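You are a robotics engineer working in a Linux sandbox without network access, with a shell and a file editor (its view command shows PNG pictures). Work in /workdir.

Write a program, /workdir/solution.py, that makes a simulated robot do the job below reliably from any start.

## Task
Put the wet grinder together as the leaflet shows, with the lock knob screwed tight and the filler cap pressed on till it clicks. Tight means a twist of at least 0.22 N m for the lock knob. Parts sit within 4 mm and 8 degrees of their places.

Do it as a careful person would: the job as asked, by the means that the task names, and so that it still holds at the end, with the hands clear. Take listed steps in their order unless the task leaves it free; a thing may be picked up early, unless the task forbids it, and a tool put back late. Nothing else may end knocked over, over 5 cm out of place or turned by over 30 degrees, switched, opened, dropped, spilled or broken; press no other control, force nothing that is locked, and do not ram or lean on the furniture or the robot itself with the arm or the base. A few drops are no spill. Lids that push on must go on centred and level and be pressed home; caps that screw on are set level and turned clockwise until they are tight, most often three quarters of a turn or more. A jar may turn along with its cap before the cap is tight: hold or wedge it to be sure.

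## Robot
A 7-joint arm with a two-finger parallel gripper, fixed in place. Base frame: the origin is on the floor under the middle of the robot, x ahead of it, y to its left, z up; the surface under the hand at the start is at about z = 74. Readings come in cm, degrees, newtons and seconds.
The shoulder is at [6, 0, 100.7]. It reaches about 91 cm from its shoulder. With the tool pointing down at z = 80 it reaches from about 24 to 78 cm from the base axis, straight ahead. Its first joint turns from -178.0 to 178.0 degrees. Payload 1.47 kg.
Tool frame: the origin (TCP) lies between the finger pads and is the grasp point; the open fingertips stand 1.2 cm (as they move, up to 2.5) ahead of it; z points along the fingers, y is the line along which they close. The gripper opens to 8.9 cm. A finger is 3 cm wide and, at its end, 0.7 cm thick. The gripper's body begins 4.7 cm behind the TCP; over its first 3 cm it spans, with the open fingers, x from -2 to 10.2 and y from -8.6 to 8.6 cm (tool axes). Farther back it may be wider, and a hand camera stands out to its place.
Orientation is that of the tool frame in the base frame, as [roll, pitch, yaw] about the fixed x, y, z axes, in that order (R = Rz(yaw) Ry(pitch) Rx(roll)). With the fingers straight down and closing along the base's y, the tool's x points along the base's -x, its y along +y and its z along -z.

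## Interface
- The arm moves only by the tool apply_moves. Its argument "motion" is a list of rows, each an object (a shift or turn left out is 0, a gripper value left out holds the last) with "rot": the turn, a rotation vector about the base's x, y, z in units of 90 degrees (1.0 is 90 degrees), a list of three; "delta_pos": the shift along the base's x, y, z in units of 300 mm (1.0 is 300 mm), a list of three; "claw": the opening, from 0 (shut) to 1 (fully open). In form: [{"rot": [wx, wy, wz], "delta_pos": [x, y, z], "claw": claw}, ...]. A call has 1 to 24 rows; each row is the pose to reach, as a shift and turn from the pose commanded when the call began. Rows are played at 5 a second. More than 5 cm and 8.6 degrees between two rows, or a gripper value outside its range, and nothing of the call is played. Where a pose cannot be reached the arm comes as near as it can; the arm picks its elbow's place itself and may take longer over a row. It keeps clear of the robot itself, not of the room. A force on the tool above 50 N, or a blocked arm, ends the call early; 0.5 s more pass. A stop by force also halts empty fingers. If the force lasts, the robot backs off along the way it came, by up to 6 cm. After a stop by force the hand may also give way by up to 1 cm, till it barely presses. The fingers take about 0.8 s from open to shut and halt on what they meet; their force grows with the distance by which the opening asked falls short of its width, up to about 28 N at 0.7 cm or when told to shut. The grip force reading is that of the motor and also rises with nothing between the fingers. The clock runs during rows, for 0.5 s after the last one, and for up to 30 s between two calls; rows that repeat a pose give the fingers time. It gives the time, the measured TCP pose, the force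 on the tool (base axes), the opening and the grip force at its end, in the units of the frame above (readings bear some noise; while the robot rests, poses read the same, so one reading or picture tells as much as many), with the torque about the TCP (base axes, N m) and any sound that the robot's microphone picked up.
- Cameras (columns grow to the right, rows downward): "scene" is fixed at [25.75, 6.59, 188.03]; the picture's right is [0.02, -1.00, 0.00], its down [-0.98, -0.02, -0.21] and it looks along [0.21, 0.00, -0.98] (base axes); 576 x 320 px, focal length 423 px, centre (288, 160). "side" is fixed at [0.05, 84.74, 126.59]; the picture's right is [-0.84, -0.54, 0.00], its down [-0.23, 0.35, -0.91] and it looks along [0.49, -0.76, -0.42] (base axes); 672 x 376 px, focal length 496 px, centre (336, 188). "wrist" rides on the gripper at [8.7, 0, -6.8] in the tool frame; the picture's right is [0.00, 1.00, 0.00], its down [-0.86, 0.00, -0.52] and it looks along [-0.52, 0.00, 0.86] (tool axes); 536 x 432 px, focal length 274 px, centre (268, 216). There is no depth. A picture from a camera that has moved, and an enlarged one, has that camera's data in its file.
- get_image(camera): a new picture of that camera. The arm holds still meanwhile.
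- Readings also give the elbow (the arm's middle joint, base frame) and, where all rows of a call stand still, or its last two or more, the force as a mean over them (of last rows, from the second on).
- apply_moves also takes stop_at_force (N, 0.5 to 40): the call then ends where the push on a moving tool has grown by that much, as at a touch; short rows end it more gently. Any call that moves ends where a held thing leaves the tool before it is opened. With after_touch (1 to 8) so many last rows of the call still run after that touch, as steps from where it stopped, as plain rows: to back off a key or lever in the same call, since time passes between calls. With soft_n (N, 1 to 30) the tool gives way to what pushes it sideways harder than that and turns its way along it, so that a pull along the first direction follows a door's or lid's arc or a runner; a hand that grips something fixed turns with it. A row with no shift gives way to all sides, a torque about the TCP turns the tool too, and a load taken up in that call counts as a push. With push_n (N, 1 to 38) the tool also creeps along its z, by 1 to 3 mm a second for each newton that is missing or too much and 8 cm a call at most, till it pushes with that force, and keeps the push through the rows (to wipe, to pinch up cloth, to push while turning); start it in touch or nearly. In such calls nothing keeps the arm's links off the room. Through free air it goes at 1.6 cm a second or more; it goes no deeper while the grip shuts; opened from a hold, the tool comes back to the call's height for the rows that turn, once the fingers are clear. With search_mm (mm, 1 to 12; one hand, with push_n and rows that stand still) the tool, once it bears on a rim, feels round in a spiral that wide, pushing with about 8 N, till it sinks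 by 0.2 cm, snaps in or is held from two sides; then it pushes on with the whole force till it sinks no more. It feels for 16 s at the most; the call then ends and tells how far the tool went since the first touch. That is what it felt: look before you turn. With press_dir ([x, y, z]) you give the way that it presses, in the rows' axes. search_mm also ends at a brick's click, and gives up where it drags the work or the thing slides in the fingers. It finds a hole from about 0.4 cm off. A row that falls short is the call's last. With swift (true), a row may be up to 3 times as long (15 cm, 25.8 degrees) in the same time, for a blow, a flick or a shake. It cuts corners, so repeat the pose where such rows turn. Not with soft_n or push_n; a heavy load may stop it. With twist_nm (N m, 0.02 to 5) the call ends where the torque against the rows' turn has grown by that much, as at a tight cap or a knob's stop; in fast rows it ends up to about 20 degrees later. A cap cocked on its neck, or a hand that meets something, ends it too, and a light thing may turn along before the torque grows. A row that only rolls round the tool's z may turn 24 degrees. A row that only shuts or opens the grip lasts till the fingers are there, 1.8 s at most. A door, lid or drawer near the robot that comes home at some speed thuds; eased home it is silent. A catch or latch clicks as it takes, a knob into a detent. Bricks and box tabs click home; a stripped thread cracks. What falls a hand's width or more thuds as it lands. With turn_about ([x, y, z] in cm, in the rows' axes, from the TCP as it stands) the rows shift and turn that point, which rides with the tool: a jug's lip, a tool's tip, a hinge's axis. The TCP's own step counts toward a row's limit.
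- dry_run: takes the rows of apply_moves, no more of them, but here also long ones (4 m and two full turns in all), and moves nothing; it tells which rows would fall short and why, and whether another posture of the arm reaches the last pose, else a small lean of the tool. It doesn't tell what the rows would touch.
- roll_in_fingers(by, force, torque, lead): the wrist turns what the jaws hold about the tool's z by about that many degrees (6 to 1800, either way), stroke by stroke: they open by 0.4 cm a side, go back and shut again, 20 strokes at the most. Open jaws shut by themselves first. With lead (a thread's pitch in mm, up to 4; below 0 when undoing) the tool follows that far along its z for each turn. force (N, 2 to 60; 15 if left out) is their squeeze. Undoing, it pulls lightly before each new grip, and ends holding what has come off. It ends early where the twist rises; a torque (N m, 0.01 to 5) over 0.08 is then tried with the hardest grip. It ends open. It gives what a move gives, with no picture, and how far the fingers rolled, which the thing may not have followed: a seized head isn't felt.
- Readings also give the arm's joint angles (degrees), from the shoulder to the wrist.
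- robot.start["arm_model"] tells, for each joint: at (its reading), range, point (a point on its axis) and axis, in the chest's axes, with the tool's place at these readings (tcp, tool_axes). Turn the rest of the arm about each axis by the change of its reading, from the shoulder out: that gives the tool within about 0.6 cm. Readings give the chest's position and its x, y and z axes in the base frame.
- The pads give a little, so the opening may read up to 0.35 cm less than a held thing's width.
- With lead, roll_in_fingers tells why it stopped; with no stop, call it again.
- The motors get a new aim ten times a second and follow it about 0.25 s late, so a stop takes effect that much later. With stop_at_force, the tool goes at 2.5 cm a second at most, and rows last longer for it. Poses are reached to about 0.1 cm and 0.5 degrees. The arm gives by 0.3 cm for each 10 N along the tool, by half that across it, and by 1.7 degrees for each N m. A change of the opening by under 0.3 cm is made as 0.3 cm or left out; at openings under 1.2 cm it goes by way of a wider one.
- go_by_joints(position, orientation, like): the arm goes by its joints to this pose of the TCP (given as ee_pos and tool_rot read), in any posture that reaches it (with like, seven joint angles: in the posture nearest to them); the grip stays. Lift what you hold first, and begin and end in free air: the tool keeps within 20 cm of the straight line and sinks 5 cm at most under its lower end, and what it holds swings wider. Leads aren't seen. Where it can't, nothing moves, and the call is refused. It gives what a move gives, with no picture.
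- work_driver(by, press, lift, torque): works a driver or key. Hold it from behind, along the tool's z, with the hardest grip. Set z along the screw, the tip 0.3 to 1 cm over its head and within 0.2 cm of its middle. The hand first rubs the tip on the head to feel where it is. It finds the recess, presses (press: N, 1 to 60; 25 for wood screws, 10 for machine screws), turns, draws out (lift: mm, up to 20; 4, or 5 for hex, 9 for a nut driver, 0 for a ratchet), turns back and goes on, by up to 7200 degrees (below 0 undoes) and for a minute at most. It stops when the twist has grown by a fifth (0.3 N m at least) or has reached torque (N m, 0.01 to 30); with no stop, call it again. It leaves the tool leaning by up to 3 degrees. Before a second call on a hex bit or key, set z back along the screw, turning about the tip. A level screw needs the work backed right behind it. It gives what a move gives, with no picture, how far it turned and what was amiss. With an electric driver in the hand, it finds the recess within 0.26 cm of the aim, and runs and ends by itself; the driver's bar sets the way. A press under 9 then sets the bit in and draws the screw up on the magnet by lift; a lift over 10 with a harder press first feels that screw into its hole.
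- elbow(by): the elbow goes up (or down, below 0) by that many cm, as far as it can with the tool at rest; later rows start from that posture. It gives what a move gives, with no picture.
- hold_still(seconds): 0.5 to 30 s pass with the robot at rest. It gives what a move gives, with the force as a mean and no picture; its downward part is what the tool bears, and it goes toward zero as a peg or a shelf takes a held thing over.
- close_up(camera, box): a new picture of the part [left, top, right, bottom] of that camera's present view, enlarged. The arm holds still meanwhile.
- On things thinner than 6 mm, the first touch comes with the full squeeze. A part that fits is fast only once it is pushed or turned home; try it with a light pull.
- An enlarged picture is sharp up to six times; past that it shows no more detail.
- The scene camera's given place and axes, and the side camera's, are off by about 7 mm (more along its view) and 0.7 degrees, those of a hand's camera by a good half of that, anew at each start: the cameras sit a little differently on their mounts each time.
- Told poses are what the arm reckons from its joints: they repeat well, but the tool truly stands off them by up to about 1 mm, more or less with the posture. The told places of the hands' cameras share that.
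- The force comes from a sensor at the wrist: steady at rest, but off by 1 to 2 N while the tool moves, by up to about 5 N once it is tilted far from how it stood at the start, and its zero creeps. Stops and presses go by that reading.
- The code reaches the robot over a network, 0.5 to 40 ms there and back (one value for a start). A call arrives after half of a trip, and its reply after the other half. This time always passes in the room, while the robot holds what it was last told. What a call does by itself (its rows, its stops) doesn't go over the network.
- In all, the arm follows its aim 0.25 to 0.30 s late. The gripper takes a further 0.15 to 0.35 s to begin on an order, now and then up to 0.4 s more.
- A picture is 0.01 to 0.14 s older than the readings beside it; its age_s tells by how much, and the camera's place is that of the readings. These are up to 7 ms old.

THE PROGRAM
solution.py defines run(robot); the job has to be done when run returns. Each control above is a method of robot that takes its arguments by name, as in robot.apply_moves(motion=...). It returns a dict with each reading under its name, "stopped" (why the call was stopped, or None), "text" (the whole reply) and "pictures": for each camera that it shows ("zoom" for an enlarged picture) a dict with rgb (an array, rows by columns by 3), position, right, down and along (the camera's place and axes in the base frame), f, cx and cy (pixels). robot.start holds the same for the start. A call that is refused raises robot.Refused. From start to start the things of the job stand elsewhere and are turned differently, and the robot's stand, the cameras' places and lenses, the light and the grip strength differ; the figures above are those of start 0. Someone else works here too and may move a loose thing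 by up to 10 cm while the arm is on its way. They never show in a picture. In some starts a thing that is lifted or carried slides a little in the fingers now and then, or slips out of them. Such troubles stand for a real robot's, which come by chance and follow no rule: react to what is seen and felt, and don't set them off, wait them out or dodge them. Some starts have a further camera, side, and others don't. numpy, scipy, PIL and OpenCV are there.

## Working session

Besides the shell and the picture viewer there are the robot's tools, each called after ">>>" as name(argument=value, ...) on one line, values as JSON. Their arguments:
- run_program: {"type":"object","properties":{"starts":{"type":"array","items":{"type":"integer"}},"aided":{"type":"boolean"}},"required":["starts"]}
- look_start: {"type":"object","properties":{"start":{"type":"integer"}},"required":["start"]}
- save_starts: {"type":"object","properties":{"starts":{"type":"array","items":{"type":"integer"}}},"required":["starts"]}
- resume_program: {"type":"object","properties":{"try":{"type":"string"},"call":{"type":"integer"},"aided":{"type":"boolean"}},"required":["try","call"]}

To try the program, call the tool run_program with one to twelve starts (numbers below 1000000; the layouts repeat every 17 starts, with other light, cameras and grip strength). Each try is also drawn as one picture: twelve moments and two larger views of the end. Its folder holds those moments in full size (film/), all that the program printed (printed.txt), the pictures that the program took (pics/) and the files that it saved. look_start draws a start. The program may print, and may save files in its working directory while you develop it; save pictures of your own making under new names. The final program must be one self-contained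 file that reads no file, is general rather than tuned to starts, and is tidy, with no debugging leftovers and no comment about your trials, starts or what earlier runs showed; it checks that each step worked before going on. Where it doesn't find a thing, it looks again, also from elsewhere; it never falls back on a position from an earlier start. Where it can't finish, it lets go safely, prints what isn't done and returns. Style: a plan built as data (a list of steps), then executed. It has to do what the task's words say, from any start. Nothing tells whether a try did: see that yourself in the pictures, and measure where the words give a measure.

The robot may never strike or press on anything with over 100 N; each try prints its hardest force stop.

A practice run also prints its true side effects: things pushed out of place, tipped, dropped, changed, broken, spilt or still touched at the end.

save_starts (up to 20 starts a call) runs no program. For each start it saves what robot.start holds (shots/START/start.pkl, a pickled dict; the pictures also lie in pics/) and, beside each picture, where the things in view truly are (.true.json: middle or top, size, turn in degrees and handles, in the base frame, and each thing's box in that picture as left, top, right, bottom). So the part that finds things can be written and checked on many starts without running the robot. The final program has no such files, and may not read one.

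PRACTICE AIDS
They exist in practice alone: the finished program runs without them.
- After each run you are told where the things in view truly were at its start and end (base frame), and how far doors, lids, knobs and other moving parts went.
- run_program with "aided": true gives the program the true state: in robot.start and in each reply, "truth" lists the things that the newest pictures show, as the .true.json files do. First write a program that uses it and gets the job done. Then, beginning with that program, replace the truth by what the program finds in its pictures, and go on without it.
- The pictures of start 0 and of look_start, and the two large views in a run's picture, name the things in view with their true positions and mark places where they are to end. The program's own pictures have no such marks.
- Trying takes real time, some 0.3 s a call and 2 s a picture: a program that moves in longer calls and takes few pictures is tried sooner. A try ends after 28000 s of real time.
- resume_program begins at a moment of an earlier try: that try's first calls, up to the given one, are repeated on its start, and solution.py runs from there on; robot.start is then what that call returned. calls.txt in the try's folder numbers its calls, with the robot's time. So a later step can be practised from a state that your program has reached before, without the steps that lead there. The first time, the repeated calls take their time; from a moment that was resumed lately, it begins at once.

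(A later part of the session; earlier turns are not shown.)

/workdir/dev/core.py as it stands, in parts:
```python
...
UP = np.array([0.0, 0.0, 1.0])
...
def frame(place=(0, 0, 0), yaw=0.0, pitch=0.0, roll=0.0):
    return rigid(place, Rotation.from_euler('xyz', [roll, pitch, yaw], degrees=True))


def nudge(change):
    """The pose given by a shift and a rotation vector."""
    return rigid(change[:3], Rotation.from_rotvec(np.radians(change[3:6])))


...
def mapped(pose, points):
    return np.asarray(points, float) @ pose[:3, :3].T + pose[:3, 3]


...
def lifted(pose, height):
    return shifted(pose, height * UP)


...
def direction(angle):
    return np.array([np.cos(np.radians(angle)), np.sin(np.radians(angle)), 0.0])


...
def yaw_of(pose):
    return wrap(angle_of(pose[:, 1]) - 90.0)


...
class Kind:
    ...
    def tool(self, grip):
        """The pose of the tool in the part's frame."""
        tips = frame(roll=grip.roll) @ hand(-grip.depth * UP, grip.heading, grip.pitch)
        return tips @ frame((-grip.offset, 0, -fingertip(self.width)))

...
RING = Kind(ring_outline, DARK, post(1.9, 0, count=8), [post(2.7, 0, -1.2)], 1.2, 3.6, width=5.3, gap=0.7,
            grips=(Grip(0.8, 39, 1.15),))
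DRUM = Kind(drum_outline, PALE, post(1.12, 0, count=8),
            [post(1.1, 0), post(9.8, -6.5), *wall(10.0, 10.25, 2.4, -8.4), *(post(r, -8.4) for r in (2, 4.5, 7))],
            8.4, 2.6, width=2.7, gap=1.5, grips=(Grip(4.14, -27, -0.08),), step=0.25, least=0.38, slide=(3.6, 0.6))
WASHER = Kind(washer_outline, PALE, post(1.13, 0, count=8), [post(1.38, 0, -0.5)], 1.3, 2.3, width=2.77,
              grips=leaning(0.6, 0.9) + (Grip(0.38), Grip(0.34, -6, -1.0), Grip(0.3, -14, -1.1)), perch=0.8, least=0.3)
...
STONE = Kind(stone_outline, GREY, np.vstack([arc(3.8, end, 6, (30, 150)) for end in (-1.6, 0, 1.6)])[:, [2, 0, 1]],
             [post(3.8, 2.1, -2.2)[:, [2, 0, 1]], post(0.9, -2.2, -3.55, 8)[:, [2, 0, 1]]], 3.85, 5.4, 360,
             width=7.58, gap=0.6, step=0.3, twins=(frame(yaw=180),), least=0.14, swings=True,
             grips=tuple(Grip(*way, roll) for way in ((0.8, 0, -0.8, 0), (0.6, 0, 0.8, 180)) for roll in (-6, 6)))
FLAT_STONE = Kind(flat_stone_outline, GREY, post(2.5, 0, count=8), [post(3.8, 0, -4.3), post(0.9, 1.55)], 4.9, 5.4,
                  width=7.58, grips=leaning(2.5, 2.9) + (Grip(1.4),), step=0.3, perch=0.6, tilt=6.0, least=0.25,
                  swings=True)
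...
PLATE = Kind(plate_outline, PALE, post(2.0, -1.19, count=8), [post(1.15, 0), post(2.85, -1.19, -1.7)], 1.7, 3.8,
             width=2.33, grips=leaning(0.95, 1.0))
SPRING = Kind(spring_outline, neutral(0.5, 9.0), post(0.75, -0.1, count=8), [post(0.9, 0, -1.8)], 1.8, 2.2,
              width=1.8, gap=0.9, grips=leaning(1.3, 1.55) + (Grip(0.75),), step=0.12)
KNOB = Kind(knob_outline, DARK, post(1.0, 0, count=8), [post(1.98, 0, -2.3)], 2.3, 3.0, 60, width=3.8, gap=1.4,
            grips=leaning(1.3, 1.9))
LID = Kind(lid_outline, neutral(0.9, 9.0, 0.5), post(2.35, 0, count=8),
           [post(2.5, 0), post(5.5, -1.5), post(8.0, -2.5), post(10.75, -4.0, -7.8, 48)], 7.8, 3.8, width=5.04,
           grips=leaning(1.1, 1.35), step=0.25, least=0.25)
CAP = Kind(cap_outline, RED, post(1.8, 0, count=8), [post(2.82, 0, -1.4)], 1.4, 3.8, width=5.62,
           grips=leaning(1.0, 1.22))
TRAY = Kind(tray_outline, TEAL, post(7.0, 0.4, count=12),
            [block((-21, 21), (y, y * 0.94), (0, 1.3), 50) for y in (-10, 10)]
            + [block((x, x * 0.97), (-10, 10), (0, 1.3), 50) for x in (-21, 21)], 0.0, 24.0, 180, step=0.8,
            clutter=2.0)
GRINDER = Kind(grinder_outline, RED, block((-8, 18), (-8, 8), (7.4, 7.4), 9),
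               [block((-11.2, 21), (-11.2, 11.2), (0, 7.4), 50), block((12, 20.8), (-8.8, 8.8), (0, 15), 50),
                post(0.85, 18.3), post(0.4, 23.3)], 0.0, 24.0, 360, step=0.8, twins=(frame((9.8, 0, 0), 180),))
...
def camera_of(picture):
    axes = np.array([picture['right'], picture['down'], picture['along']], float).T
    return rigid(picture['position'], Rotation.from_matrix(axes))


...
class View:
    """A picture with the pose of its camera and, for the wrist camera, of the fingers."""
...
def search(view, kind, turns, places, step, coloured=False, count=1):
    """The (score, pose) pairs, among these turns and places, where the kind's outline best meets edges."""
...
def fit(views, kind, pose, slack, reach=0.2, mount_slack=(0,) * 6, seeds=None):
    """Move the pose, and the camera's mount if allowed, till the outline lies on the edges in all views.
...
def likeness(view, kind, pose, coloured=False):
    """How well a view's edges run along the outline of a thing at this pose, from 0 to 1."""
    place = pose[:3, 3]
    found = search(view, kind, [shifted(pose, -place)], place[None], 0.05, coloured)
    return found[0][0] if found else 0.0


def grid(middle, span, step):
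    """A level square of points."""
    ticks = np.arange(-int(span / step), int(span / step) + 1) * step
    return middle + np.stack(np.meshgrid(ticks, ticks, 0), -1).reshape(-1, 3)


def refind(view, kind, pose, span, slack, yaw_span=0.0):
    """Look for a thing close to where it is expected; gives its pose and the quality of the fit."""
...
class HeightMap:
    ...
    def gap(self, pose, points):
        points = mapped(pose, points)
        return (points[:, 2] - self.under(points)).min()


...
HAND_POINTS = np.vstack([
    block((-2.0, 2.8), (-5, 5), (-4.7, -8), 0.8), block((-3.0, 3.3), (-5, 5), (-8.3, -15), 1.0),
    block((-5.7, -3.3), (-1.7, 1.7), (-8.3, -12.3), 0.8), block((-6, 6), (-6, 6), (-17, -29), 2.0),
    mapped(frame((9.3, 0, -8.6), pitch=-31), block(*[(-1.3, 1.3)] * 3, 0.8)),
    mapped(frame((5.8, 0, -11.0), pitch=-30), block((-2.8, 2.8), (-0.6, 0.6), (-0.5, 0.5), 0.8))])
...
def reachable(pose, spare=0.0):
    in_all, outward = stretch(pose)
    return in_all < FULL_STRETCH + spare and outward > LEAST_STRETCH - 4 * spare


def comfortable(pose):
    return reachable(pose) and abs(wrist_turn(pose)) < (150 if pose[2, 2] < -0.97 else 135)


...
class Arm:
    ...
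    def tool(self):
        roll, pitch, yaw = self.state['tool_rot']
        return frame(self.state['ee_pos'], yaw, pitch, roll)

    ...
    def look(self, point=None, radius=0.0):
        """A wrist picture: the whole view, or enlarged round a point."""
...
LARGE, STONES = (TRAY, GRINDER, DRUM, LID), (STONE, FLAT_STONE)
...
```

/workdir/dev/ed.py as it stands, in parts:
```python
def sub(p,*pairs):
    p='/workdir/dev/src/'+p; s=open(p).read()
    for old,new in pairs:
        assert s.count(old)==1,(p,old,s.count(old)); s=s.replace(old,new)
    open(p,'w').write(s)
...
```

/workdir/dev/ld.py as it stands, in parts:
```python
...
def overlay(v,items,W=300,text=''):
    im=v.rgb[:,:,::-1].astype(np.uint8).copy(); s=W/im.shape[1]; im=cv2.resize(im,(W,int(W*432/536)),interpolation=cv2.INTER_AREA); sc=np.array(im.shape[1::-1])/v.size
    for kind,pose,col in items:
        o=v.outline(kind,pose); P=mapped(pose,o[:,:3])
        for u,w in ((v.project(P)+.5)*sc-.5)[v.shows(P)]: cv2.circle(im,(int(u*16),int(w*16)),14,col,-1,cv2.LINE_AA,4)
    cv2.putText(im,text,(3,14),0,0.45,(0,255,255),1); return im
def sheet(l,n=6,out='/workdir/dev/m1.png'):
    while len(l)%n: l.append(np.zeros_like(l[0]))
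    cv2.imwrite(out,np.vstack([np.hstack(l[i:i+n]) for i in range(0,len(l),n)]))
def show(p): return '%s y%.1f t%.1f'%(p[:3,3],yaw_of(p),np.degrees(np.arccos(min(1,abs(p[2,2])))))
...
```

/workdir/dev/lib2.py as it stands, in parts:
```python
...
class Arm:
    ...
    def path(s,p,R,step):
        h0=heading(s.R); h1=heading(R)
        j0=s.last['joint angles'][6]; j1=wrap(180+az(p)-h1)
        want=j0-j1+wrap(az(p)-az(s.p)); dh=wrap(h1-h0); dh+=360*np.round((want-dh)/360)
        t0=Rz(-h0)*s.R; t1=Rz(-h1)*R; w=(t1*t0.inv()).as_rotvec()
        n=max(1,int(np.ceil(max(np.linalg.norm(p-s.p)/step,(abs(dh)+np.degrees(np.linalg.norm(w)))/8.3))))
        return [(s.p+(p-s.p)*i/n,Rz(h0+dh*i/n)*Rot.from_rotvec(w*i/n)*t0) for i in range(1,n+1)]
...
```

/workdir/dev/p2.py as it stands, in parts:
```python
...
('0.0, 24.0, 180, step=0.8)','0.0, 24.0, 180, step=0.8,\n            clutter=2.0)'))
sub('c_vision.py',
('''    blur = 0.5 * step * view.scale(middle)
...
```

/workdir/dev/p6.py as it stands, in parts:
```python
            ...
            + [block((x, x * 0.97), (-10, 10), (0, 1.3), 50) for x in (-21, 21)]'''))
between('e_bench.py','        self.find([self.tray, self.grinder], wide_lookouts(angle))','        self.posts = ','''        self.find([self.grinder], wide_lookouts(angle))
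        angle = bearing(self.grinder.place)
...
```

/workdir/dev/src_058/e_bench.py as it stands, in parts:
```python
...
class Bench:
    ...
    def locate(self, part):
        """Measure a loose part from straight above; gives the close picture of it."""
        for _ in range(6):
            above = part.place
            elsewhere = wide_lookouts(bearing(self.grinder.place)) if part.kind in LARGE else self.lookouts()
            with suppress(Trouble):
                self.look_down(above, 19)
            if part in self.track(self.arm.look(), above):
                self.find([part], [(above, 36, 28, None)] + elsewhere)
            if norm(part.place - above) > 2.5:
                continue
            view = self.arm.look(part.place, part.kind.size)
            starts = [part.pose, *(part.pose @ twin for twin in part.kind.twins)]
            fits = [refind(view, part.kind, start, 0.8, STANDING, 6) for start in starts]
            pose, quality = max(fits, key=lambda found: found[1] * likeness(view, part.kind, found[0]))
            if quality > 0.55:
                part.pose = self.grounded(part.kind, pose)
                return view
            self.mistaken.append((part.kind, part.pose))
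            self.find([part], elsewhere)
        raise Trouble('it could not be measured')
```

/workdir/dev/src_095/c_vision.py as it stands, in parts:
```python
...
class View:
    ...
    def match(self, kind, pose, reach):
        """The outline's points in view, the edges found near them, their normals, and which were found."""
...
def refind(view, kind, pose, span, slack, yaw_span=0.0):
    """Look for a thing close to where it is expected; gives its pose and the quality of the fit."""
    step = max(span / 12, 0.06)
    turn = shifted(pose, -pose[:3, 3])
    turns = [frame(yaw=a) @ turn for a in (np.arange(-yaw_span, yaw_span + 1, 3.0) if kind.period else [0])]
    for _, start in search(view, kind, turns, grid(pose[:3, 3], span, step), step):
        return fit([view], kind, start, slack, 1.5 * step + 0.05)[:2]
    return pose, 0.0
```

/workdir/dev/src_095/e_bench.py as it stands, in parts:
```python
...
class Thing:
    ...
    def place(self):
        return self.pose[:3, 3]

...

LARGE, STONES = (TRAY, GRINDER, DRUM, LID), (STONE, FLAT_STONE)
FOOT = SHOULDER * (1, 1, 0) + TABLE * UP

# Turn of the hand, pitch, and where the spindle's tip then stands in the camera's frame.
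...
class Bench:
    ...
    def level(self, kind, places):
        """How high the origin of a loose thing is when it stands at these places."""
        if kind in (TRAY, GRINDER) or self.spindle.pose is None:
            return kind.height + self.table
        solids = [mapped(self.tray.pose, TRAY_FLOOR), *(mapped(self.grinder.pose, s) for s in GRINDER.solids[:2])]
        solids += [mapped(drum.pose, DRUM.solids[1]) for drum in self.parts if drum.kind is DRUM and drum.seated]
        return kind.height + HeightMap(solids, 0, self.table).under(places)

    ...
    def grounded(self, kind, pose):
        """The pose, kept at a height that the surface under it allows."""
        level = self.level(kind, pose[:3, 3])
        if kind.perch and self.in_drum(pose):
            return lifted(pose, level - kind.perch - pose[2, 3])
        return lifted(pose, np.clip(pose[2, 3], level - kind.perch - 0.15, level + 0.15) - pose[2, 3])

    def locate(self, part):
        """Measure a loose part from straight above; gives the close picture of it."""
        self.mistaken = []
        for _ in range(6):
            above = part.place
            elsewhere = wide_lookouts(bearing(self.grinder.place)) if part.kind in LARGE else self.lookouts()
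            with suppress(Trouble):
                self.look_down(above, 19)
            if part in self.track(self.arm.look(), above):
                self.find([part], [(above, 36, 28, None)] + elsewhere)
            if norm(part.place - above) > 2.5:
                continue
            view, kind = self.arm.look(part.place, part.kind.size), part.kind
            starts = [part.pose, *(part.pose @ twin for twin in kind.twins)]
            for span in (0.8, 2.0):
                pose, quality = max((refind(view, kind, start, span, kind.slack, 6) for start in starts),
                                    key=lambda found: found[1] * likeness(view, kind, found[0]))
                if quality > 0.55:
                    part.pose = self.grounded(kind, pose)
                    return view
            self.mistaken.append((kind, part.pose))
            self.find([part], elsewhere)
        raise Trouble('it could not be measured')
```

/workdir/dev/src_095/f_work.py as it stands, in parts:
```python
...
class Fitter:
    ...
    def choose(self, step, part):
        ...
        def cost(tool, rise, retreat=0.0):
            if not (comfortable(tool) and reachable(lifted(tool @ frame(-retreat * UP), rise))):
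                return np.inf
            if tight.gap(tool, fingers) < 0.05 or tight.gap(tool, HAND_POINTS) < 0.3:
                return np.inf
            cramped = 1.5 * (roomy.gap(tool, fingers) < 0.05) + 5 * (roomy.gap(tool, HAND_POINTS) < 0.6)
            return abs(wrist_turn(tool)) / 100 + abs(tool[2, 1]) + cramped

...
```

```bash
cd /workdir/dev; sed -n 1,165p src/d_arm.py; sed -n 188,260p src/d_arm.py; sed -n 462,520p src/f_work.py; cat dbg.py; ls
```

```text
# ---------------------------------------------------------------- room for the hand

class HeightMap:
    """The height of whatever stands on the table, with every solid widened by a margin."""
    CORNER, CELL, CELLS = np.array([-25.0, -100.0]), 0.1, (2000, 1350)

    def __init__(self, solids, margin, table):
        self.heights = np.full(self.CELLS, table, np.float32)
        for solid in sorted(solids, key=lambda points: points[:, 2].max()):
            hull, top = cv2.convexHull(self.cells(solid)), float(solid[:, 2].max())
            cv2.fillConvexPoly(self.heights, hull, top)
            cv2.polylines(self.heights, [hull], True, top, max(1, round(2 * margin / self.CELL)))

    def cells(self, points):
        cells = np.rint((points[..., :2] - self.CORNER) / self.CELL)
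        return np.clip(cells, 0, np.array(self.CELLS[::-1]) - 1).astype(np.int32)

    def under(self, points):
        cells = self.cells(points)
        return self.heights[cells[..., 1], cells[..., 0]]

    def gap(self, pose, points):
        points = mapped(pose, points)
        return (points[:, 2] - self.under(points)).min()


def finger_points(opening, spacing):
    y, tip = opening / 2, fingertip(opening)
    link = [block((-0.9, 0.9), (y + 1.2 + s, y + 1.9 + s), (tip - 3.7 - 1.15 * s,) * 2, spacing)
            for s in np.arange(0, 2.9, 0.4)]
    finger = np.vstack([block((-1.55, 1.55), (y, y + 0.7), (tip, tip - 1.15), spacing),
                        block((-1.55, 1.55), (y, y + 1.35), (tip - 1.15, tip - 4.3), spacing), *link])
    return np.vstack([finger, finger * (1, -1, 1)])


HAND_POINTS = np.vstack([
    block((-2.0, 2.8), (-5, 5), (-4.7, -8), 0.8), block((-3.0, 3.3), (-5, 5), (-8.3, -15), 1.0),
    block((-5.7, -3.3), (-1.7, 1.7), (-8.3, -12.3), 0.8), block((-6, 6), (-6, 6), (-17, -29), 2.0),
    mapped(frame((9.3, 0, -8.6), pitch=-31), block(*[(-1.3, 1.3)] * 3, 0.8)),
    mapped(frame((5.8, 0, -11.0), pitch=-30), block((-2.8, 2.8), (-0.6, 0.6), (-0.5, 0.5), 0.8))])


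def wrist_turn(pose):
    """Roughly the angle of the last joint at a tool pose."""
    return wrap(180.0 + bearing(pose[:3, 3]) - yaw_of(pose))


def stretch(pose):
    """How far the wrist is from the shoulder at a tool pose: in all, and outward."""
    place, along = pose[:3, 3], pose[:3, 2]
    outward = direction(bearing(place - 24.7 * along))
    across = outward - (outward @ along) * along
    wrist = place - 24.7 * along - 7.6 * across / norm(across) - SHOULDER
    return norm(wrist), wrist @ outward


def reachable(pose, spare=0.0):
    in_all, outward = stretch(pose)
    return in_all < FULL_STRETCH + spare and outward > LEAST_STRETCH - 4 * spare


def comfortable(pose):
    return reachable(pose) and abs(wrist_turn(pose)) < (150 if pose[2, 2] < -0.97 else 135)


def blend(start, goal, wound=None):
    """A straight move as a function of its share, and its turn, the way round that the last joint allows."""
    wound = wrist_turn(start) if wound is None else wound
    first, last = yaw_of(start), yaw_of(goal)
    needed = wound - wrist_turn(goal) + wrap(bearing(goal[:3, 3]) - bearing(start[:3, 3]))
    spin = needed + wrap(last - first - needed)
    lean = turn_between(frame(yaw=-first) @ start, frame(yaw=-last) @ goal)

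    def at(share):
        pose = frame(yaw=first + share * spin) @ nudge([0, 0, 0, *share * lean]) @ frame(yaw=-first) @ start
        pose[:3, 3] = start[:3, 3] + share * (goal[:3, 3] - start[:3, 3])
        return pose
    return at, abs(spin) + norm(lean)


# ---------------------------------------------------------------- the arm

class Arm:
    def __init__(self, robot):
        self.robot, self.state, self.sounds = robot, robot.start, ''
        self.wrist = robot.start['pictures']['wrist']
        self.lens = inv(self.tool) @ camera_of(self.wrist)      # the camera in the tool's frame
        self.aim = self.tool                                    # the pose last commanded
        self.holding = None                                     # the width of what the fingers hold
        self.wary = False                                       # things may not be where they are thought to be

    @property
    def tool(self):
        roll, pitch, yaw = self.state['tool_rot']
        return frame(self.state['ee_pos'], yaw, pitch, roll)

    @property
    def opening(self):
        return self.state['width']

    def call(self, control, aim=None, **arguments):
        """Work one of the robot's controls, which is to end at aim; tells whether it was stopped early."""
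        try:
            self.state = getattr(self.robot, control)(**arguments)
        except self.robot.Refused as refusal:
            raise Trouble(f'{control} was refused: {refusal}')
        stopped = self.state['stopped'] or ''
        self.aim = self.tool if aim is None or stopped or 'out of reach' in self.state['text'] else aim
        self.sounds += self.state['text'].partition('heard')[2].partition('\n')[0]
        if self.holding and ('left the tool' in stopped or self.opening < 0.8 * self.holding):
            self.holding = None
            raise Trouble('it slipped out of the fingers')
        return bool(stopped)

    def play(self, poses, **options):
        rows = [{'delta_pos': ((pose[:3, 3] - self.aim[:3, 3]) / 30).tolist(),
                 'rot': (turn_between(self.aim, pose) / 90).tolist()} for pose in poses]
        return self.call('apply_moves', poses[-1], motion=rows, **options)

    def move(self, goal, speed=3.5):
        """Go straight through free air to a pose, by at most speed cm a row, starting and ending softly."""
        at, turn = blend(self.aim, goal, self.state['joint angles'][6])
        rows = int(1.5 * max(distance(self.aim, goal) / speed, turn / 8.0, 1.5)) + 1
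        if rows > 23:
            self.move(at(0.5), speed)
            return self.move(goal, speed)
        path = [at(s * s * (3 - 2 * s)) for s in np.arange(rows + 1) / rows]
        if self.play(path[1:] + [goal], **({'stop_at_force': 12} if self.wary else {})):
            raise Trouble(f'the arm was stopped: {self.state["stopped"]}')
        missed = distance(self.tool, goal)
        if missed > 1.0 or norm(self.state['force'][:2]) > 11:
            nearest = np.argmin([distance(pose, self.aim) + norm(turn_between(pose, self.aim)) for pose in path])
            self.play(path[nearest::-1])
            self.aim = self.tool
            raise Trouble('the arm fell short of its aim or touched something')
        if missed > 0.2 or norm(turn_between(self.tool, goal)) > 0.8:
            self.aim = self.tool

    def unwind(self, goal):
        """Go to a pose in free air with the elbow up and the wrist untwisted."""
        self.call('go_by_joints', position=goal[:3, 3].tolist(),
                  orientation=Rotation.from_matrix(goal[:3, :3]).as_euler('xyz', degrees=True).tolist(),
                  like=[float(bearing(goal[:3, 3])), 0, 0, 100, 0, 85, float(wrist_turn(goal))])
        if distance(self.tool, goal) > 1.2:
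            raise Trouble('the arm fell short of its aim')

    def creep(self, goal, step=0.25, force=None):
        """Go straight to a pose in even steps; tells whether the force guard stopped it."""
        back = (self.aim - goal)[:3, 3]
        rows = int(norm(back) / step) + 1
        poses = [shifted(goal, back * (1 - k / rows)) for k in range(1, rows + 1)]
        guard = {'stop_at_force': force} if force else {}
        return any(self.play(poses[first:first + 24], **guard) for first in range(0, rows, 24))

    def settle(self, goal):
        """Come down onto a pose from just above it, taking out the sideways error on the way."""
        self.creep(lifted(goal, 0.35), 0.3)
        self.aim = shifted(self.aim, (self.tool - self.aim)[:3, 3] * (1, 1, 0))
        self.creep(goal, 0.2)

    def feel(self, force):
        """Push down, feeling round for the way in."""
        self.call('apply_moves', motion=[{}] * 2, push_n=force, search_mm=3, press_dir=[0, 0, -1])

    def roll(self, angle, step, sink=0.0, **options):
        return View(picture, self.tool @ self.lens, self.tool, self.opening)


        raise Trouble('the part in the hand cannot be put down')

    def carry_out(self, step):
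        for _ in range(ATTEMPTS):
            try:
                self.untwist()
                return getattr(self, step.action)(step)
            except Trouble as trouble:
                print(f'{step.action} {step.part}: {trouble}')
                self.free_hand()
        raise Trouble(f'could not {step.action} the {step.part}')

    def stand_clear(self):
        """Let go of anything still held, on whatever lies below it, and draw the hand back."""
        arm = self.arm
        if self.bench.load:
            with suppress(Trouble):
                arm.creep(lifted(arm.aim, TABLE - arm.aim[2, 3]), 0.5, force=4)
            self.release(self.bench.load, arm.tool @ self.bench.held)
        self.bench.travel(at_ease(bearing(arm.tool[:3, 3])))
import pickle, time, traceback
np.set_printoptions(precision=2, suppress=True, linewidth=220)
LOG=open('log.txt','w',buffering=1); COUNT=[0]; TRUTH={}
def log(*a): print(*a,file=LOG)
_vinit=View.__init__
def _init(self,picture,mount,tool=None,opening=0.0):
    _vinit(self,picture,mount,tool,opening); COUNT[0]+=1; self.id=COUNT[0]
    d={k:v for k,v in picture.items() if k!='rgb'}; d['jpg']=cv2.imencode('.jpg',picture['rgb'],[1,95])[1]
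    pickle.dump((d,mount,tool,opening),open('v%03d.pkl'%self.id,'wb'))
View.__init__=_init
NAMES={id(v):k for k,v in list(globals().items()) if isinstance(v,Kind)}
_lk=likeness
def likeness(view,kind,pose,coloured=False):
    r=_lk(view,kind,pose,coloured); LK[0]=r; return r
LK=[0]
FITS=open('fits.pkl','wb')
def show(p): return '%s y%.1f t%.1f'%(p[:3,3],yaw_of(p),np.degrees(np.arccos(min(1,abs(p[2,2])))))
_fit=fit
def fit(views,kind,pose,*a,**k):
    r=_fit(views,kind,pose,*a,**k); n=NAMES.get(id(kind),'?')
    log('   fit',n,[v.id for v in views],show(r[0]),'d',(r[0]-pose)[:3,3],'q%.2f'%r[1])
    pickle.dump((n,[v.id for v in views],pose,r),FITS); FITS.flush()
    return r
_call=Arm.call; NCALL=[0]
def call(self,control,aim=None,**k):
    NCALL[0]+=1
    try: return _call(self,control,aim,**k)
    finally:
        r=self.state; extra=[l for l in r['text'].split('\n') if not l.startswith(('time_s','ee_pos','tool_rot','force:','moment','width','grasp_f','joint','elbow','chest'))]
        log('  ',r['time_s'],control[:5],len(k.get('motion',[])),{a:b for a,b in k.items() if a not in('motion','like','position','orientation')} or '',r['ee_pos'],r['tool_rot'],'F',r['force'],'M',r['moment'],'w',r['width'],r['grasp_force'],'J',np.round(r['joint angles']).astype(int)[[2,4,6]],' '.join(extra)[:200])
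Arm.call=call
def traced(cls,name):
    f=getattr(cls,name)
    def g(self,*a,**k):
        log('>',name,*[getattr(x,'part',None) or getattr(x,'name','') for x in a if isinstance(x,(Step,Thing))],'calls',NCALL[0],'views',COUNT[0])
        h0=self.bench.held if name=='check_hold' else None
        try: r=f(self,*a,**k)
        except Trouble as e: log('!',name,e,'lk %.2f'%LK[0]); raise
        if name=='sits': log('  SEEN',r,'lk %.2f'%LK[0])
        if name=='choose': log('  chose',round(r[0],2),yaw_of(r[1]).round(),r[2],yaw_of(r[3]).round())
        if name=='check_hold' and self.bench.held is not h0: log('  SLIDE',self.bench.load.name,(self.bench.held-h0)[:3,3],turn_between(h0,self.bench.held))
        if name=='pick':
            b=self.bench
            log('  HELD',b.load.name,name,b.held[:3,3],'seen-held',None if self.as_seen is None else ((self.as_seen-b.held)[:3,3],turn_between(b.held,self.as_seen)))
        if name=='see_held' and r is not None and len(a)>1: log('  SLIDE',self.bench.load.name,(r-a[0])[:3,3],turn_between(a[0],r))
        if name=='calibrate': log('  mount',self.arm.lens[:3,3],self.spindle.place)
        return r
    setattr(cls,name,g)
_carry=Fitter.carry_out
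def carry_out(self,step):
    b=self.bench; k=PLAN.index(step)-1
    if k<0: return _carry(self,step)
    if k<globals().get('_K',0): return
    if k>globals().get('_STOP',99): raise Trouble('stop')
    pickle.dump(dict(things={n:(t.pose,t.seated) for n,t in {**self.things,'tray':b.tray,'grinder':b.grinder}.items()},lens=b.arm.lens,posts=b.posts,table=b.table,vacated=b.vacated),open('state%02d.pkl'%k,'wb'))
    log('STEP',k,step.action,step.part,'robot calls',RC[0])
    return _carry(self,step)
Fitter.carry_out=carry_out
RC=[0]
class Counting:
    def __init__(s,r): s._r=r
    def __getattr__(s,n):
        f=getattr(s._r,n)
        if n in('start','Refused'): return f
        def g(**k): RC[0]+=1; return f(**k)
        return g
for n in 'recover transfer choose pick check_hold sight lift straighten lower align tighten press release sits'.split(): traced(Fitter,n)
for n in 'survey calibrate locate find'.split(): traced(Bench,n)
_run=run
def run(robot):
    try: _run(Counting(robot))
    except Exception: traceback.print_exc(file=LOG); print(traceback.format_exc()[-400:])
P0.pkl
build.py
cal0.py
chk.py
clean_068.py
clean_071.py
clean_076.py
clean_077.py
clean_081.py
clean_095.py
core.py
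core_old.py
dbg.py
ed.py
geo.py
holds.py
lay.py
ld.py
leaf.png
leaf_a.png
leaf_b.png
lg.sh
lib0.py
lib1.py
lib2.py
m1.png
m1.py
m2.png
m2.py
m3.png
m3.py
m4.py
m5.py
m6.py
merit.py
mg.py
mont.py
o1.txt
o2.txt
ov.py
p1.py
p2.py
p3.py
p4.py
p5.py
p6.py
plan17.py
pm.py
resume.py
sheet.py
sheet.txt
sheet_scene.png
sheet_side.png
sheet_wrist.png
sm.py
src
src_038
src_045
src_049
src_050
src_051
src_052
src_053
src_055
src_057
src_058
src_064
src_071
src_076
src_077
src_081
src_095
t1.py
t10.py
t11.py
t12.py
t13.py
t14.py
t15.py
t16.py
t17.py
t18.py
t19.py
t2.py
t20.py
t21.py
t22.py
t23.py
t24.py
t25.py
t26.py
t27.py
t28.py
t29.py
t3.py
t30.py
t31.pkl
t31.py
t32.py
t33.py
t34.py
t35.py
t36.py
t37.py
t38.py
t39.py
t4.py
t40.py
t41.py
t41_0.pkl
t41_1.pkl
t42.py
t43.py
t44.py
t45.py
t46.py
t47.py
t48.pkl
t48.py
t5.py
t50.py
t51.py
t6.py
t7.py
t8.py
t9.py
tw.sh
vis0.py
x1.py
x_al.py
x_back.py
x_drop.py
x_nospring.py
x_proof.py
x_ramp.py
x_res.py
x_resit.py
x_skip0.py
x_skip1.py
x_slide.py
x_slide2.py
x_topple.py
x_tr.py
x_w.py
```

```bash
cd /workdir/dev; cat ../runs/095_start198/pics/072_zoom.json; echo; cat ld.py; cat x_drop.py; cat x_topple.py; cat build.py
```

```text
{"position": [38.78, -44.0, 93.83], "right": [-0.3955, -0.9185, -0.0023], "down": [-0.8939, 0.3843, 0.2309], "along": [-0.2112, 0.0934, -0.9729], "f": 1088.8, "cx": 193.5, "cy": 553.8, "age_s": 0.044}
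import sys,glob,pickle,os
sys.path.insert(0,'/workdir/dev')
from core import *
import core
np.set_printoptions(precision=2, suppress=True, linewidth=220)
def rundir(r):
    a,_,b=str(r).partition(':'); return glob.glob('/workdir/runs/%03d_start%s'%(int(a),b or '*'))[0]
def V(r,i):
    d,m,t,o=pickle.load(open(rundir(r)+'/v%03d.pkl'%i,'rb')); d['rgb']=cv2.imdecode(d['jpg'],1); v=View(d,m,t,o); v.id=i; return v
def fits(r):
    f=open(rundir(r)+'/fits.pkl','rb'); L=[]
    while True:
        try: L.append(pickle.load(f))
        except EOFError: return L
def overlay(v,items,W=300,text=''):
    im=v.rgb[:,:,::-1].astype(np.uint8).copy(); s=W/im.shape[1]; im=cv2.resize(im,(W,int(W*432/536)),interpolation=cv2.INTER_AREA); sc=np.array(im.shape[1::-1])/v.size
    for kind,pose,col in items:
        o=v.outline(kind,pose); P=mapped(pose,o[:,:3])
        for u,w in ((v.project(P)+.5)*sc-.5)[v.shows(P)]: cv2.circle(im,(int(u*16),int(w*16)),14,col,-1,cv2.LINE_AA,4)
    cv2.putText(im,text,(3,14),0,0.45,(0,255,255),1); return im
def sheet(l,n=6,out='/workdir/dev/m1.png'):
    while len(l)%n: l.append(np.zeros_like(l[0]))
    cv2.imwrite(out,np.vstack([np.hstack(l[i:i+n]) for i in range(0,len(l),n)]))
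def show(p): return '%s y%.1f t%.1f'%(p[:3,3],yaw_of(p),np.degrees(np.arccos(min(1,abs(p[2,2])))))
class FakeRobot:
    def __init__(s,start=0): s.start=pickle.load(open('/workdir/shots/%d/start.pkl'%start,'rb'))
def fitter(r,k):
    S=pickle.load(open(rundir(r)+'/state%02d.pkl'%k,'rb')); f=Fitter(FakeRobot()); b=f.bench
    b.arm.lens,b.posts,b.table=S['lens'],S['posts'],S['table']
    for t in (*b.parts,b.tray,b.grinder,b.spindle): t.pose,t.seated=S['things'][t.name]
    return f
_ins=Fitter.insert; _dropped=[]; _rng=np.random.default_rng()
def insert(self,step,seat,lean=0.0):
    b=self.bench; part=b.load
    if part.kind in _DROP and part.kind not in _dropped and step.guide:
        _dropped.append(part.kind)
        self.carry(lifted(seat,step.entry+2.5))
        a=_rng.uniform(0,360); r=_rng.uniform(1.5,5)
        self.arm.move(shifted(self.arm.aim,r*direction(a))); log('INJECT',a,r)
        self.arm.grip(part.kind.width+1.0)
        raise Trouble('injected slip')
    return _ins(self,step,seat,lean)
Fitter.insert=insert
_fetch=Fitter.fetch; _done=[]
def fetch(self,step,part):
    b=self.bench
    if part.kind is STONE and step.part not in _done:
        _done.append(step.part)
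        v=b.locate(part); st=Step('place',step.part,step.guide,step.seats,step.entry,grips=STONE.grips[:2])
        c,turn,grip,seat=self.choose(st,part); self.pick(part,grip,v); self.lift(part)
        if step.part=='first stone':
            room=b.heights(1.0); bulk=b.bulk()
            P=b.vacated[:3,3]+5.4*UP; goals=[hand(P,bearing(P)+180+a,-62)@frame(-b.held[:3,3]) for a in (0,-10,10,-30,30)]
            goal=min((g for g in goals if comfortable(g) and room.gap(g,bulk)>0.3),key=lambda g:abs(wrist_turn(g)))
            b.travel(hand(goal[:3,3]+5*UP,yaw_of(goal))); b.travel(lifted(goal,3)); self.arm.move(goal,1)
        else: self.arm.move(swung(lifted(self.arm.aim,6),self.arm.aim[:3,3]+6*UP,4*self.arm.aim[:3,0]),1)
        self.arm.grip(8.89)
        raise Trouble('injected drop')
    return _fetch(self,step,part)
Fitter.fetch=fetch
import sys,glob
src=''.join(open(f).read() for f in sorted(glob.glob('/workdir/dev/src/?_*.py')))
src=src.rstrip('\n')+'\n'
open('/workdir/dev/core.py','w').write(src)
for extra in sys.argv[1:]: src+='\n\n'+open('/workdir/dev/'+extra).read()
open('/workdir/solution.py','w').write(src)
```

```bash
cd /workdir/dev; cat > t52.py <<'E'
from ld import *
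import json,time
def load(n,run='095_start198'):
    f=glob.glob(f'/workdir/runs/{run}/pics/{n:03d}_*.png')[0]; d=json.load(open(f[:-3]+'json')); d['rgb']=cv2.imread(f)[:,:,::-1]
    return View(d,camera_of(d))
ASKEW=(0.3,0.3,0.3,4,4,4)
def propped(view,kind,pose):
    found=[]
    for tilt,side in product((10,18,26,34),range(0,360,30)):
        turn=nudge([0,0,0,*tilt*direction(side)])
        rise=-mapped(turn,np.vstack(kind.solids))[:,2].min()-kind.height
        turns=[turn@frame(yaw=a) for a in np.arange(0,kind.period or 1,10)]
        found+=search(view,kind,turns,grid(pose[:3,3]+rise*UP,1.2,0.12),0.12)
    fits=[fit([view],kind,start,ASKEW,0.2)[:2] for _,start in sorted(found,key=lambda f:-f[0])[:4]]
    return max(fits,key=lambda f:f[1]*likeness(view,kind,f[0]),default=(pose,0.0))
if __name__=='__main__':
    L=[]
    for n in (72,111,144,176,209,49):
        v=load(n); c=v.camera; u=(v.size/2-v.middle)/v.focal; ray=c[:3,:3]@np.r_[u,1]; z=75.2+0.4*(n==49); p=c[:3,3]+ray*(z-c[2,3])/ray[2]
        p0=frame(p); a,qa=refind(v,RING,p0,0.8,RING.slack)
        t=time.time(); b,qb=propped(v,RING,p0)
        print(n,'level',show(a),'%.2f'%qa,'askew',show(b),b[:3,2],'%.2f lk %.2f'%(qb,likeness(v,RING,b)),'mid',mapped(b,(0,0,-0.6)),'%.1fs'%(time.time()-t))
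        L.append(overlay(v,[(RING,a,(0,0,255)),(RING,b,(0,255,0))],400,str(n)))
    sheet(L,3)
E
python t52.py
```

```text
72 level [ 39.48 -45.57  75.35] y-0.0 t0.0 0.54 askew [ 39.5  -45.5   75.87] y1.4 t22.5 [0.26 0.28 0.92] 0.96 lk 0.55 mid [ 39.34 -45.66  75.31] 1.5s
111 level [ 39.44 -45.6   75.31] y-0.0 t0.0 0.46 askew [ 39.48 -45.56  75.95] y3.4 t23.4 [0.3  0.26 0.92] 0.99 lk 0.56 mid [ 39.3  -45.72  75.4 ] 1.6s
144 level [ 39.49 -45.57  75.36] y0.0 t0.0 0.50 askew [ 39.5  -45.53  75.96] y1.2 t23.4 [0.27 0.29 0.92] 0.93 lk 0.53 mid [ 39.34 -45.7   75.41] 1.3s
176 level [ 39.48 -45.54  75.38] y-0.0 t0.0 0.48 askew [ 39.51 -45.52  75.96] y3.5 t23.4 [0.3  0.27 0.92] 0.96 lk 0.55 mid [ 39.33 -45.68  75.41] 1.3s
209 level [ 39.47 -45.54  75.35] y0.0 t0.0 0.50 askew [ 39.5  -45.52  75.94] y3.5 t23.5 [0.3  0.27 0.92] 0.99 lk 0.57 mid [ 39.33 -45.68  75.39] 1.3s
49 level [ 37.49 -51.59  75.5 ] y0.0 t0.0 1.00 askew [ 37.46 -51.61  75.6 ] y0.2 t7.1 [-0.11 -0.06  0.99] 0.98 lk 0.54 mid [ 37.52 -51.57  75.01] 1.3s
```

View /workdir/dev/m1.png

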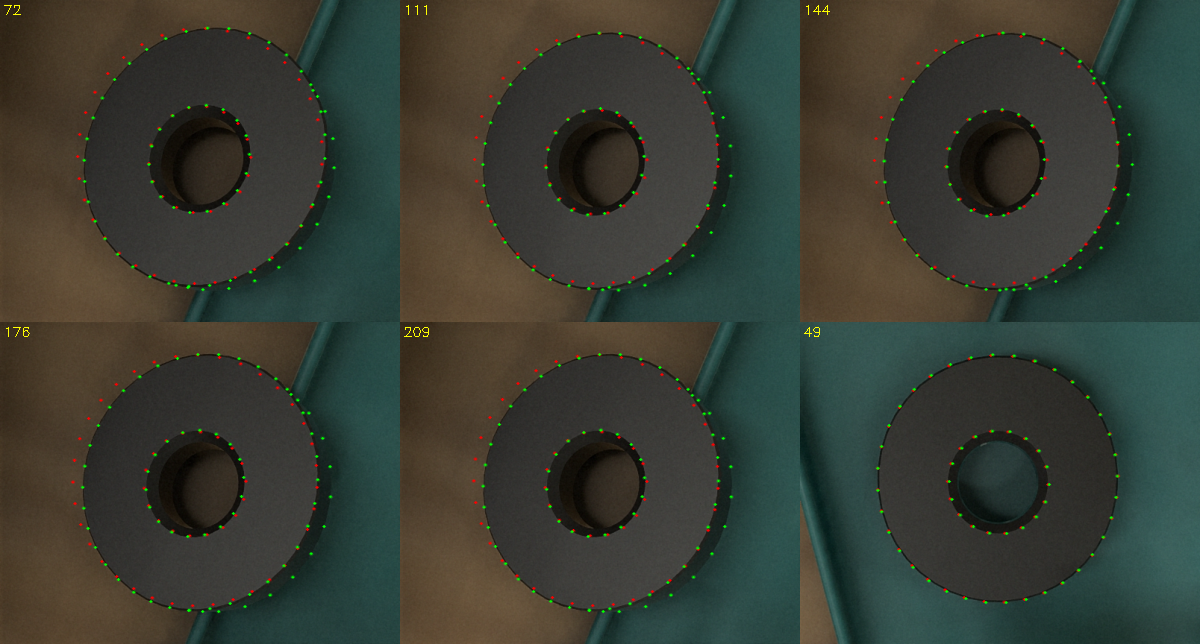

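```bash
cd /workdir/dev; ls -d ../runs/07[0-9]_* | wc -l; ls ../runs/076_start16*/fits.pkl | head -3; cat > t53.py <<'E'
from t52 import *
import re,collections
R=collections.defaultdict(list)
runs=[d for d in sorted(glob.glob('/workdir/runs/0[67][0-9]_*')) if os.path.exists(d+'/fits.pkl') and os.path.exists(d+'/state15.pkl')][-int(sys.argv[1]):]
for d in runs:
    r='%d:%s'%(int(d.split('/')[-1][:3]),d.split('start')[-1]); F=fits(r); k=-1; last=None
    for line in open(d+'/log.txt'):
        if line.startswith('   fit'): k+=1; last=k
        elif line.startswith('> transfer') and last is not None:
            n,ids,p0,(p,q,_)=F[last]; kind=getattr(core,n)
            if kind.period not in (0,60) or kind in STONES: continue
            v=V(r,ids[0]); b,qb=propped(v,kind,p)
            R[n].append((q,qb,likeness(v,kind,p),likeness(v,kind,b),np.degrees(np.arccos(b[2,2]))))
for n,a in R.items():
    a=np.array(a); print(n,len(a),'level q min/med %.2f %.2f'%(a[:,0].min(),np.median(a[:,0])),'gain max %.2f'%(a[:,1]-a[:,0]).max(),'merit ratio max %.2f'%(a[:,1]*a[:,3]/a[:,0]/a[:,2]).max(),'tilt med/max %.0f %.0f'%(np.median(a[:,4]),a[:,4].max()))
E
time python t53.py 16
```

```text
53
../runs/076_start160/fits.pkl
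../runs/076_start161/fits.pkl
../runs/076_start162/fits.pkl
RING 20 level q min/med 0.96 1.00 gain max 0.02 merit ratio max 1.09 tilt med/max 8 9
DRUM 16 level q min/med 1.00 1.00 gain max -0.35 merit ratio max 0.57 tilt med/max 16 16
WASHER 16 level q min/med 1.00 1.00 gain max 0.00 merit ratio max 1.00 tilt med/max 7 8
PLATE 17 level q min/med 0.94 1.00 gain max 0.03 merit ratio max 1.02 tilt med/max 0 1
SPRING 17 level q min/med 0.77 0.85 gain max 0.10 merit ratio max 1.15 tilt med/max 10 11
KNOB 16 level q min/med 1.00 1.00 gain max 0.00 merit ratio max 0.98 tilt med/max 7 7
LID 17 level q min/med 0.94 1.00 gain max -0.44 merit ratio max 0.35 tilt med/max 14 15
CAP 16 level q min/med 1.00 1.00 gain max 0.00 merit ratio max 1.00 tilt med/max 8 8
real	3m21.743s
user	3m0.342s
sys	0m20.708s
```

```bash
cd /workdir/dev; python - <<'E'
from ed import *
sub('c_vision.py',
("""        return fit([view], kind, start, slack, 1.5 * step + 0.05)[:2]
    return pose, 0.0
""","""        return fit([view], kind, start, slack, 1.5 * step + 0.05)[:2]
    return pose, 0.0


def refind_askew(view, kind, ground):
    \"\"\"Look for a thing that lies over a point of the ground with one side propped up; gives the same.\"\"\"
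    found = []
    for tilt, side in product((10, 18, 26, 34), range(0, 360, 30)):
        turn = nudge([0, 0, 0, *tilt * direction(side)])
        middle = ground - mapped(turn, np.vstack(kind.solids))[:, 2].min() * UP
        turns = [turn @ frame(yaw=a) for a in np.arange(0, kind.period or 1, 10)]
        found += search(view, kind, turns, grid(middle, 1.2, 0.12), 0.12)
    fits = [fit([view], kind, start, (0.3, 0.3, 0.3, 4, 4, 4))[:2]
            for _, start in sorted(found, key=lambda match: -match[0])[:4]]
    return max(fits, key=lambda match: match[1] * likeness(view, kind, match[0]), default=(None, 0.0))
"""))
sub('e_bench.py',
("LARGE, STONES = (TRAY, GRINDER, DRUM, LID), (STONE, FLAT_STONE)\n","LARGE, STONES = (TRAY, GRINDER, DRUM, LID), (STONE, FLAT_STONE)\nSQUAT = (RING, WASHER, PLATE, SPRING, KNOB, CAP)        # these may come to rest leaning on something\n"),
("""    def locate(self, part):
""","""    def measure(self, view, part):
        \"\"\"Take a loose part's pose from a close picture; tells whether that shows it.\"\"\"
        kind, pose = part.kind, part.pose
        if kind in SQUAT:
            pose = self.grounded(kind, frame(part.place, yaw_of(pose)))
        starts = [pose, *(pose @ twin for twin in kind.twins)]
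        for span in (0.8, 2.0):
            pose, quality = max((refind(view, kind, start, span, kind.slack, 6) for start in starts),
                                key=lambda found: found[1] * likeness(view, kind, found[0]))
            if quality > 0.55:
                break
        if kind in SQUAT and quality < 0.8:
            ground = np.r_[part.place[:2], self.level(kind, part.place) - kind.height]
            askew, better = refind_askew(view, kind, ground)
            if better > max(quality, 0.55) + 0.15:
                part.pose = askew
                return True
        if quality > 0.55:
            part.pose = self.grounded(kind, pose)
        return quality > 0.55

    def locate(self, part):
"""),
("""            view, kind = self.arm.look(part.place, part.kind.size), part.kind
            starts = [part.pose, *(part.pose @ twin for twin in kind.twins)]
            for span in (0.8, 2.0):
                pose, quality = max((refind(view, kind, start, span, kind.slack, 6) for start in starts),
                                    key=lambda found: found[1] * likeness(view, kind, found[0]))
                if quality > 0.55:
                    part.pose = self.grounded(kind, pose)
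                    return view
            self.mistaken.append((kind, part.pose))
""","""            view = self.arm.look(part.place, part.kind.size)
            if self.measure(view, part):
                return view
            self.mistaken.append((part.kind, part.pose))
"""))
sub('f_work.py',
("""            if not (comfortable(tool) and reachable(lifted(tool @ frame(-retreat * UP), rise))):
""","""            if abs(tool[2, 1]) > 0.22 or not (comfortable(tool) and reachable(lifted(tool @ frame(-retreat * UP), rise))):
"""))
E
awk 'length>120' src/*.py; grep -n "def cost" -A9 src/f_work.py
```

```text
            if abs(tool[2, 1]) > 0.22 or not (comfortable(tool) and reachable(lifted(tool @ frame(-retreat * UP), rise))):
110:        def cost(tool, rise, retreat=0.0):
111-            if abs(tool[2, 1]) > 0.22 or not (comfortable(tool) and reachable(lifted(tool @ frame(-retreat * UP), rise))):
112-                return np.inf
113-            if tight.gap(tool, fingers) < 0.05 or tight.gap(tool, HAND_POINTS) < 0.3:
114-                return np.inf
115-            cramped = 1.5 * (roomy.gap(tool, fingers) < 0.05) + 5 * (roomy.gap(tool, HAND_POINTS) < 0.6)
116-            return abs(wrist_turn(tool)) / 100 + abs(tool[2, 1]) + cramped
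117-
118-        seats = [seat for seat in step.seats if not any(
119-            other.seated and other.kind is kind and distance(other.pose, guide @ seat) < 2 for other in bench.parts)]
```

```bash
cd /workdir/dev; python - <<'E'
from ed import *
sub('f_work.py',
("""            if abs(tool[2, 1]) > 0.22 or not (comfortable(tool) and reachable(lifted(tool @ frame(-retreat * UP), rise))):
                return np.inf
            if tight.gap(tool, fingers) < 0.05 or tight.gap(tool, HAND_POINTS) < 0.3:
                return np.inf
""","""            if not (comfortable(tool) and reachable(lifted(tool @ frame(-retreat * UP), rise))):
                return np.inf
            if abs(tool[2, 1]) > 0.22 or tight.gap(tool, fingers) < 0.05 or tight.gap(tool, HAND_POINTS) < 0.3:
                return np.inf
"""))
E
cat > x_stop.py <<'E'
_STOP=0
E
python build.py dbg.py x_stop.py
```

```text
(no output)
```

>>> run_program(starts=[198])

```text
start 198: the program ran to its end; ended at 140 s after 67 calls; force stops 0; side effects: none; picture: runs/096_start198/film.png
truly, at the start (base frame, cm): wet grinder middle [48.4, -29.8, 85.6], turned -134.0 degrees; drive ring middle [37.8, -51.6, 75.0], turned -136.0 degrees; grinder drum middle [58.0, -5.0, 79.4], turned -135.0 degrees; nylon washer middle [29.5, -59.6, 75.4], turned -136.0 degrees; roller holder middle [30.5, -46.2, 77.3], turned -136.0 degrees; roller stone middle [20.9, -34.6, 78.2], turned -136.0 degrees; batter wiper middle [25.5, -39.9, 77.7], turned 134.0 degrees; roller stone middle [14.2, -41.1, 78.2], turned -136.0 degrees; batter wiper middle [19.7, -45.5, 77.7], turned 134.0 degrees; pressure plate middle [24.2, -52.9, 75.2], turned -136.0 degrees; steel spring middle [32.9,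 -55.7, 75.3], turned -136.0 degrees; drum lid middle [78.9, -21.3, 77.9], turned -125.0 degrees; lock knob middle [42.6, -57.4, 75.5], turned -136.0 degrees; filler cap middle [35.6, -63.8, 75.1], turned -136.0 degrees; teal tray middle [27.6, -49.0, 76.7], turned -136.0 degrees
truly, at the end (base frame, cm): wet grinder middle [48.4, -29.8, 85.6], turned -134.0 degrees; drive ring middle [44.9, -26.3, 82.1], turned -8.0 degrees; grinder drum middle [58.0, -5.0, 79.4], turned -135.0 degrees; nylon washer middle [29.5, -59.6, 75.4], turned -136.0 degrees; roller holder middle [30.5, -46.2, 77.3], turned -136.0 degrees; roller stone middle [20.9, -34.6, 78.2], turned -136.0 degrees; batter wiper middle [25.5, -39.9, 77.7], turned 134.0 degrees; roller stone middle [14.2, -41.1, 78.2], turned -136.0 degrees; batter wiper middle [19.7, -45.5, 77.7], turned 134.0 degrees; pressure plate middle [24.2, -52.9, 75.2], turned -136.0 degrees; steel spring middle [32.9, -55.7, 75.3], turned -136.0 degrees; drum lid middle [78.9, -21.3, 77.9], turned -125.0 degrees; lock knob middle [42.6, -57.4, 75.5], turned -136.0 degrees; filler cap middle [35.6, -63.8, 75.1], turned -136.0 degrees
Giving up: stop.  Not done: place drum, place nylon washer, place roller holder, align roller holder, place first stone, place second stone, place first wiper, place second wiper, place pressure plate, place spring, place lock knob, tighten lock knob, place lid, place filler cap, press filler cap
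```

>>> resume_program(try="runs/095_start198", call=60)

```text
start 198: the program ran to its end; ended at 126 s after 0 calls; force stops 0; side effects: none; picture: runs/097_start198/film.png
truly, at the start (base frame, cm): wet grinder middle [48.4, -29.8, 85.6], turned -134.0 degrees; drive ring middle [37.8, -51.6, 75.0], turned -136.0 degrees; grinder drum middle [58.0, -5.0, 79.4], turned -135.0 degrees; nylon washer middle [29.5, -59.6, 75.4], turned -136.0 degrees; roller holder middle [30.5, -46.2, 77.3], turned -136.0 degrees; roller stone middle [20.9, -34.6, 78.2], turned -136.0 degrees; batter wiper middle [25.5, -39.9, 77.7], turned 134.0 degrees; roller stone middle [14.2, -41.1, 78.2], turned -136.0 degrees; batter wiper middle [19.7, -45.5, 77.7], turned 134.0 degrees; pressure plate middle [24.2, -52.9, 75.2], turned -136.0 degrees; steel spring middle [32.9, -55.7, 75.3], turned -136.0 degrees; drum lid middle [78.9, -21.3, 77.9], turned -125.0 degrees; lock knob middle [42.6, -57.4, 75.5], turned -136.0 degrees; filler cap middle [35.6, -63.8, 75.1], turned -136.0 degrees; teal tray middle [27.6, -49.0, 76.7], turned -136.0 degrees
truly, at the end (base frame, cm): wet grinder middle [48.4, -29.8, 85.6], turned -134.0 degrees; drive ring middle [39.6, -45.6, 75.6], turned -109.0 degrees; grinder drum middle [58.0, -5.0, 79.4], turned -135.0 degrees; nylon washer middle [29.5, -59.6, 75.4], turned -136.0 degrees; roller holder middle [30.5, -46.2, 77.3], turned -136.0 degrees; roller stone middle [20.9, -34.6, 78.2], turned -136.0 degrees; batter wiper middle [25.5, -39.9, 77.7], turned 134.0 degrees; roller stone middle [14.2, -41.1, 78.2], turned -136.0 degrees; batter wiper middle [19.7, -45.5, 77.7], turned 134.0 degrees; pressure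 plate middle [24.2, -52.9, 75.2], turned -136.0 degrees; steel spring middle [32.9, -55.7, 75.3], turned -136.0 degrees; drum lid middle [78.9, -21.3, 77.9], turned -125.0 degrees; lock knob middle [42.6, -57.4, 75.5], turned -136.0 degrees; filler cap middle [35.6, -63.8, 75.1], turned -136.0 degrees; teal tray middle [27.6, -49.0, 76.7], turned -136.0 degrees; leaflet middle [53.9, -78.9, 87.3], turned -134.0 degrees
ngs.values()))
                 ~~~~~^^^^^^^^^^^^^^^^^^^^^^^^^^^^^^^^^^^
  File "solution.py", line 820, in __init__
    self.robot, self.arm, self.table = robot, Arm(robot), TABLE
                                              ~~~^^^^^^^
  File "solution.py", line 673, in __init__
    self.wrist = robot.start['pictures']['wrist']
                 ~~~~~~~~~~~~~~~~~~~~~~~^^^^^^^^^
KeyError: 'wrist'
```

```bash
cd /workdir/dev; cat > x_fresh.py <<'E'
_ai=Arm.__init__
def ai(self,robot):
    st=dict(robot.start); st['pictures']=robot.get_image(camera='wrist')['pictures']
    if 'ee_pos' not in st: st.update({k:v for k,v in robot.hold_still(seconds=0.5).items() if k!='pictures'})
    robot.start=st; _ai(self,robot)
Arm.__init__=ai
E
python build.py dbg.py x_fresh.py x_stop.py
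```

```text
(no output)
```

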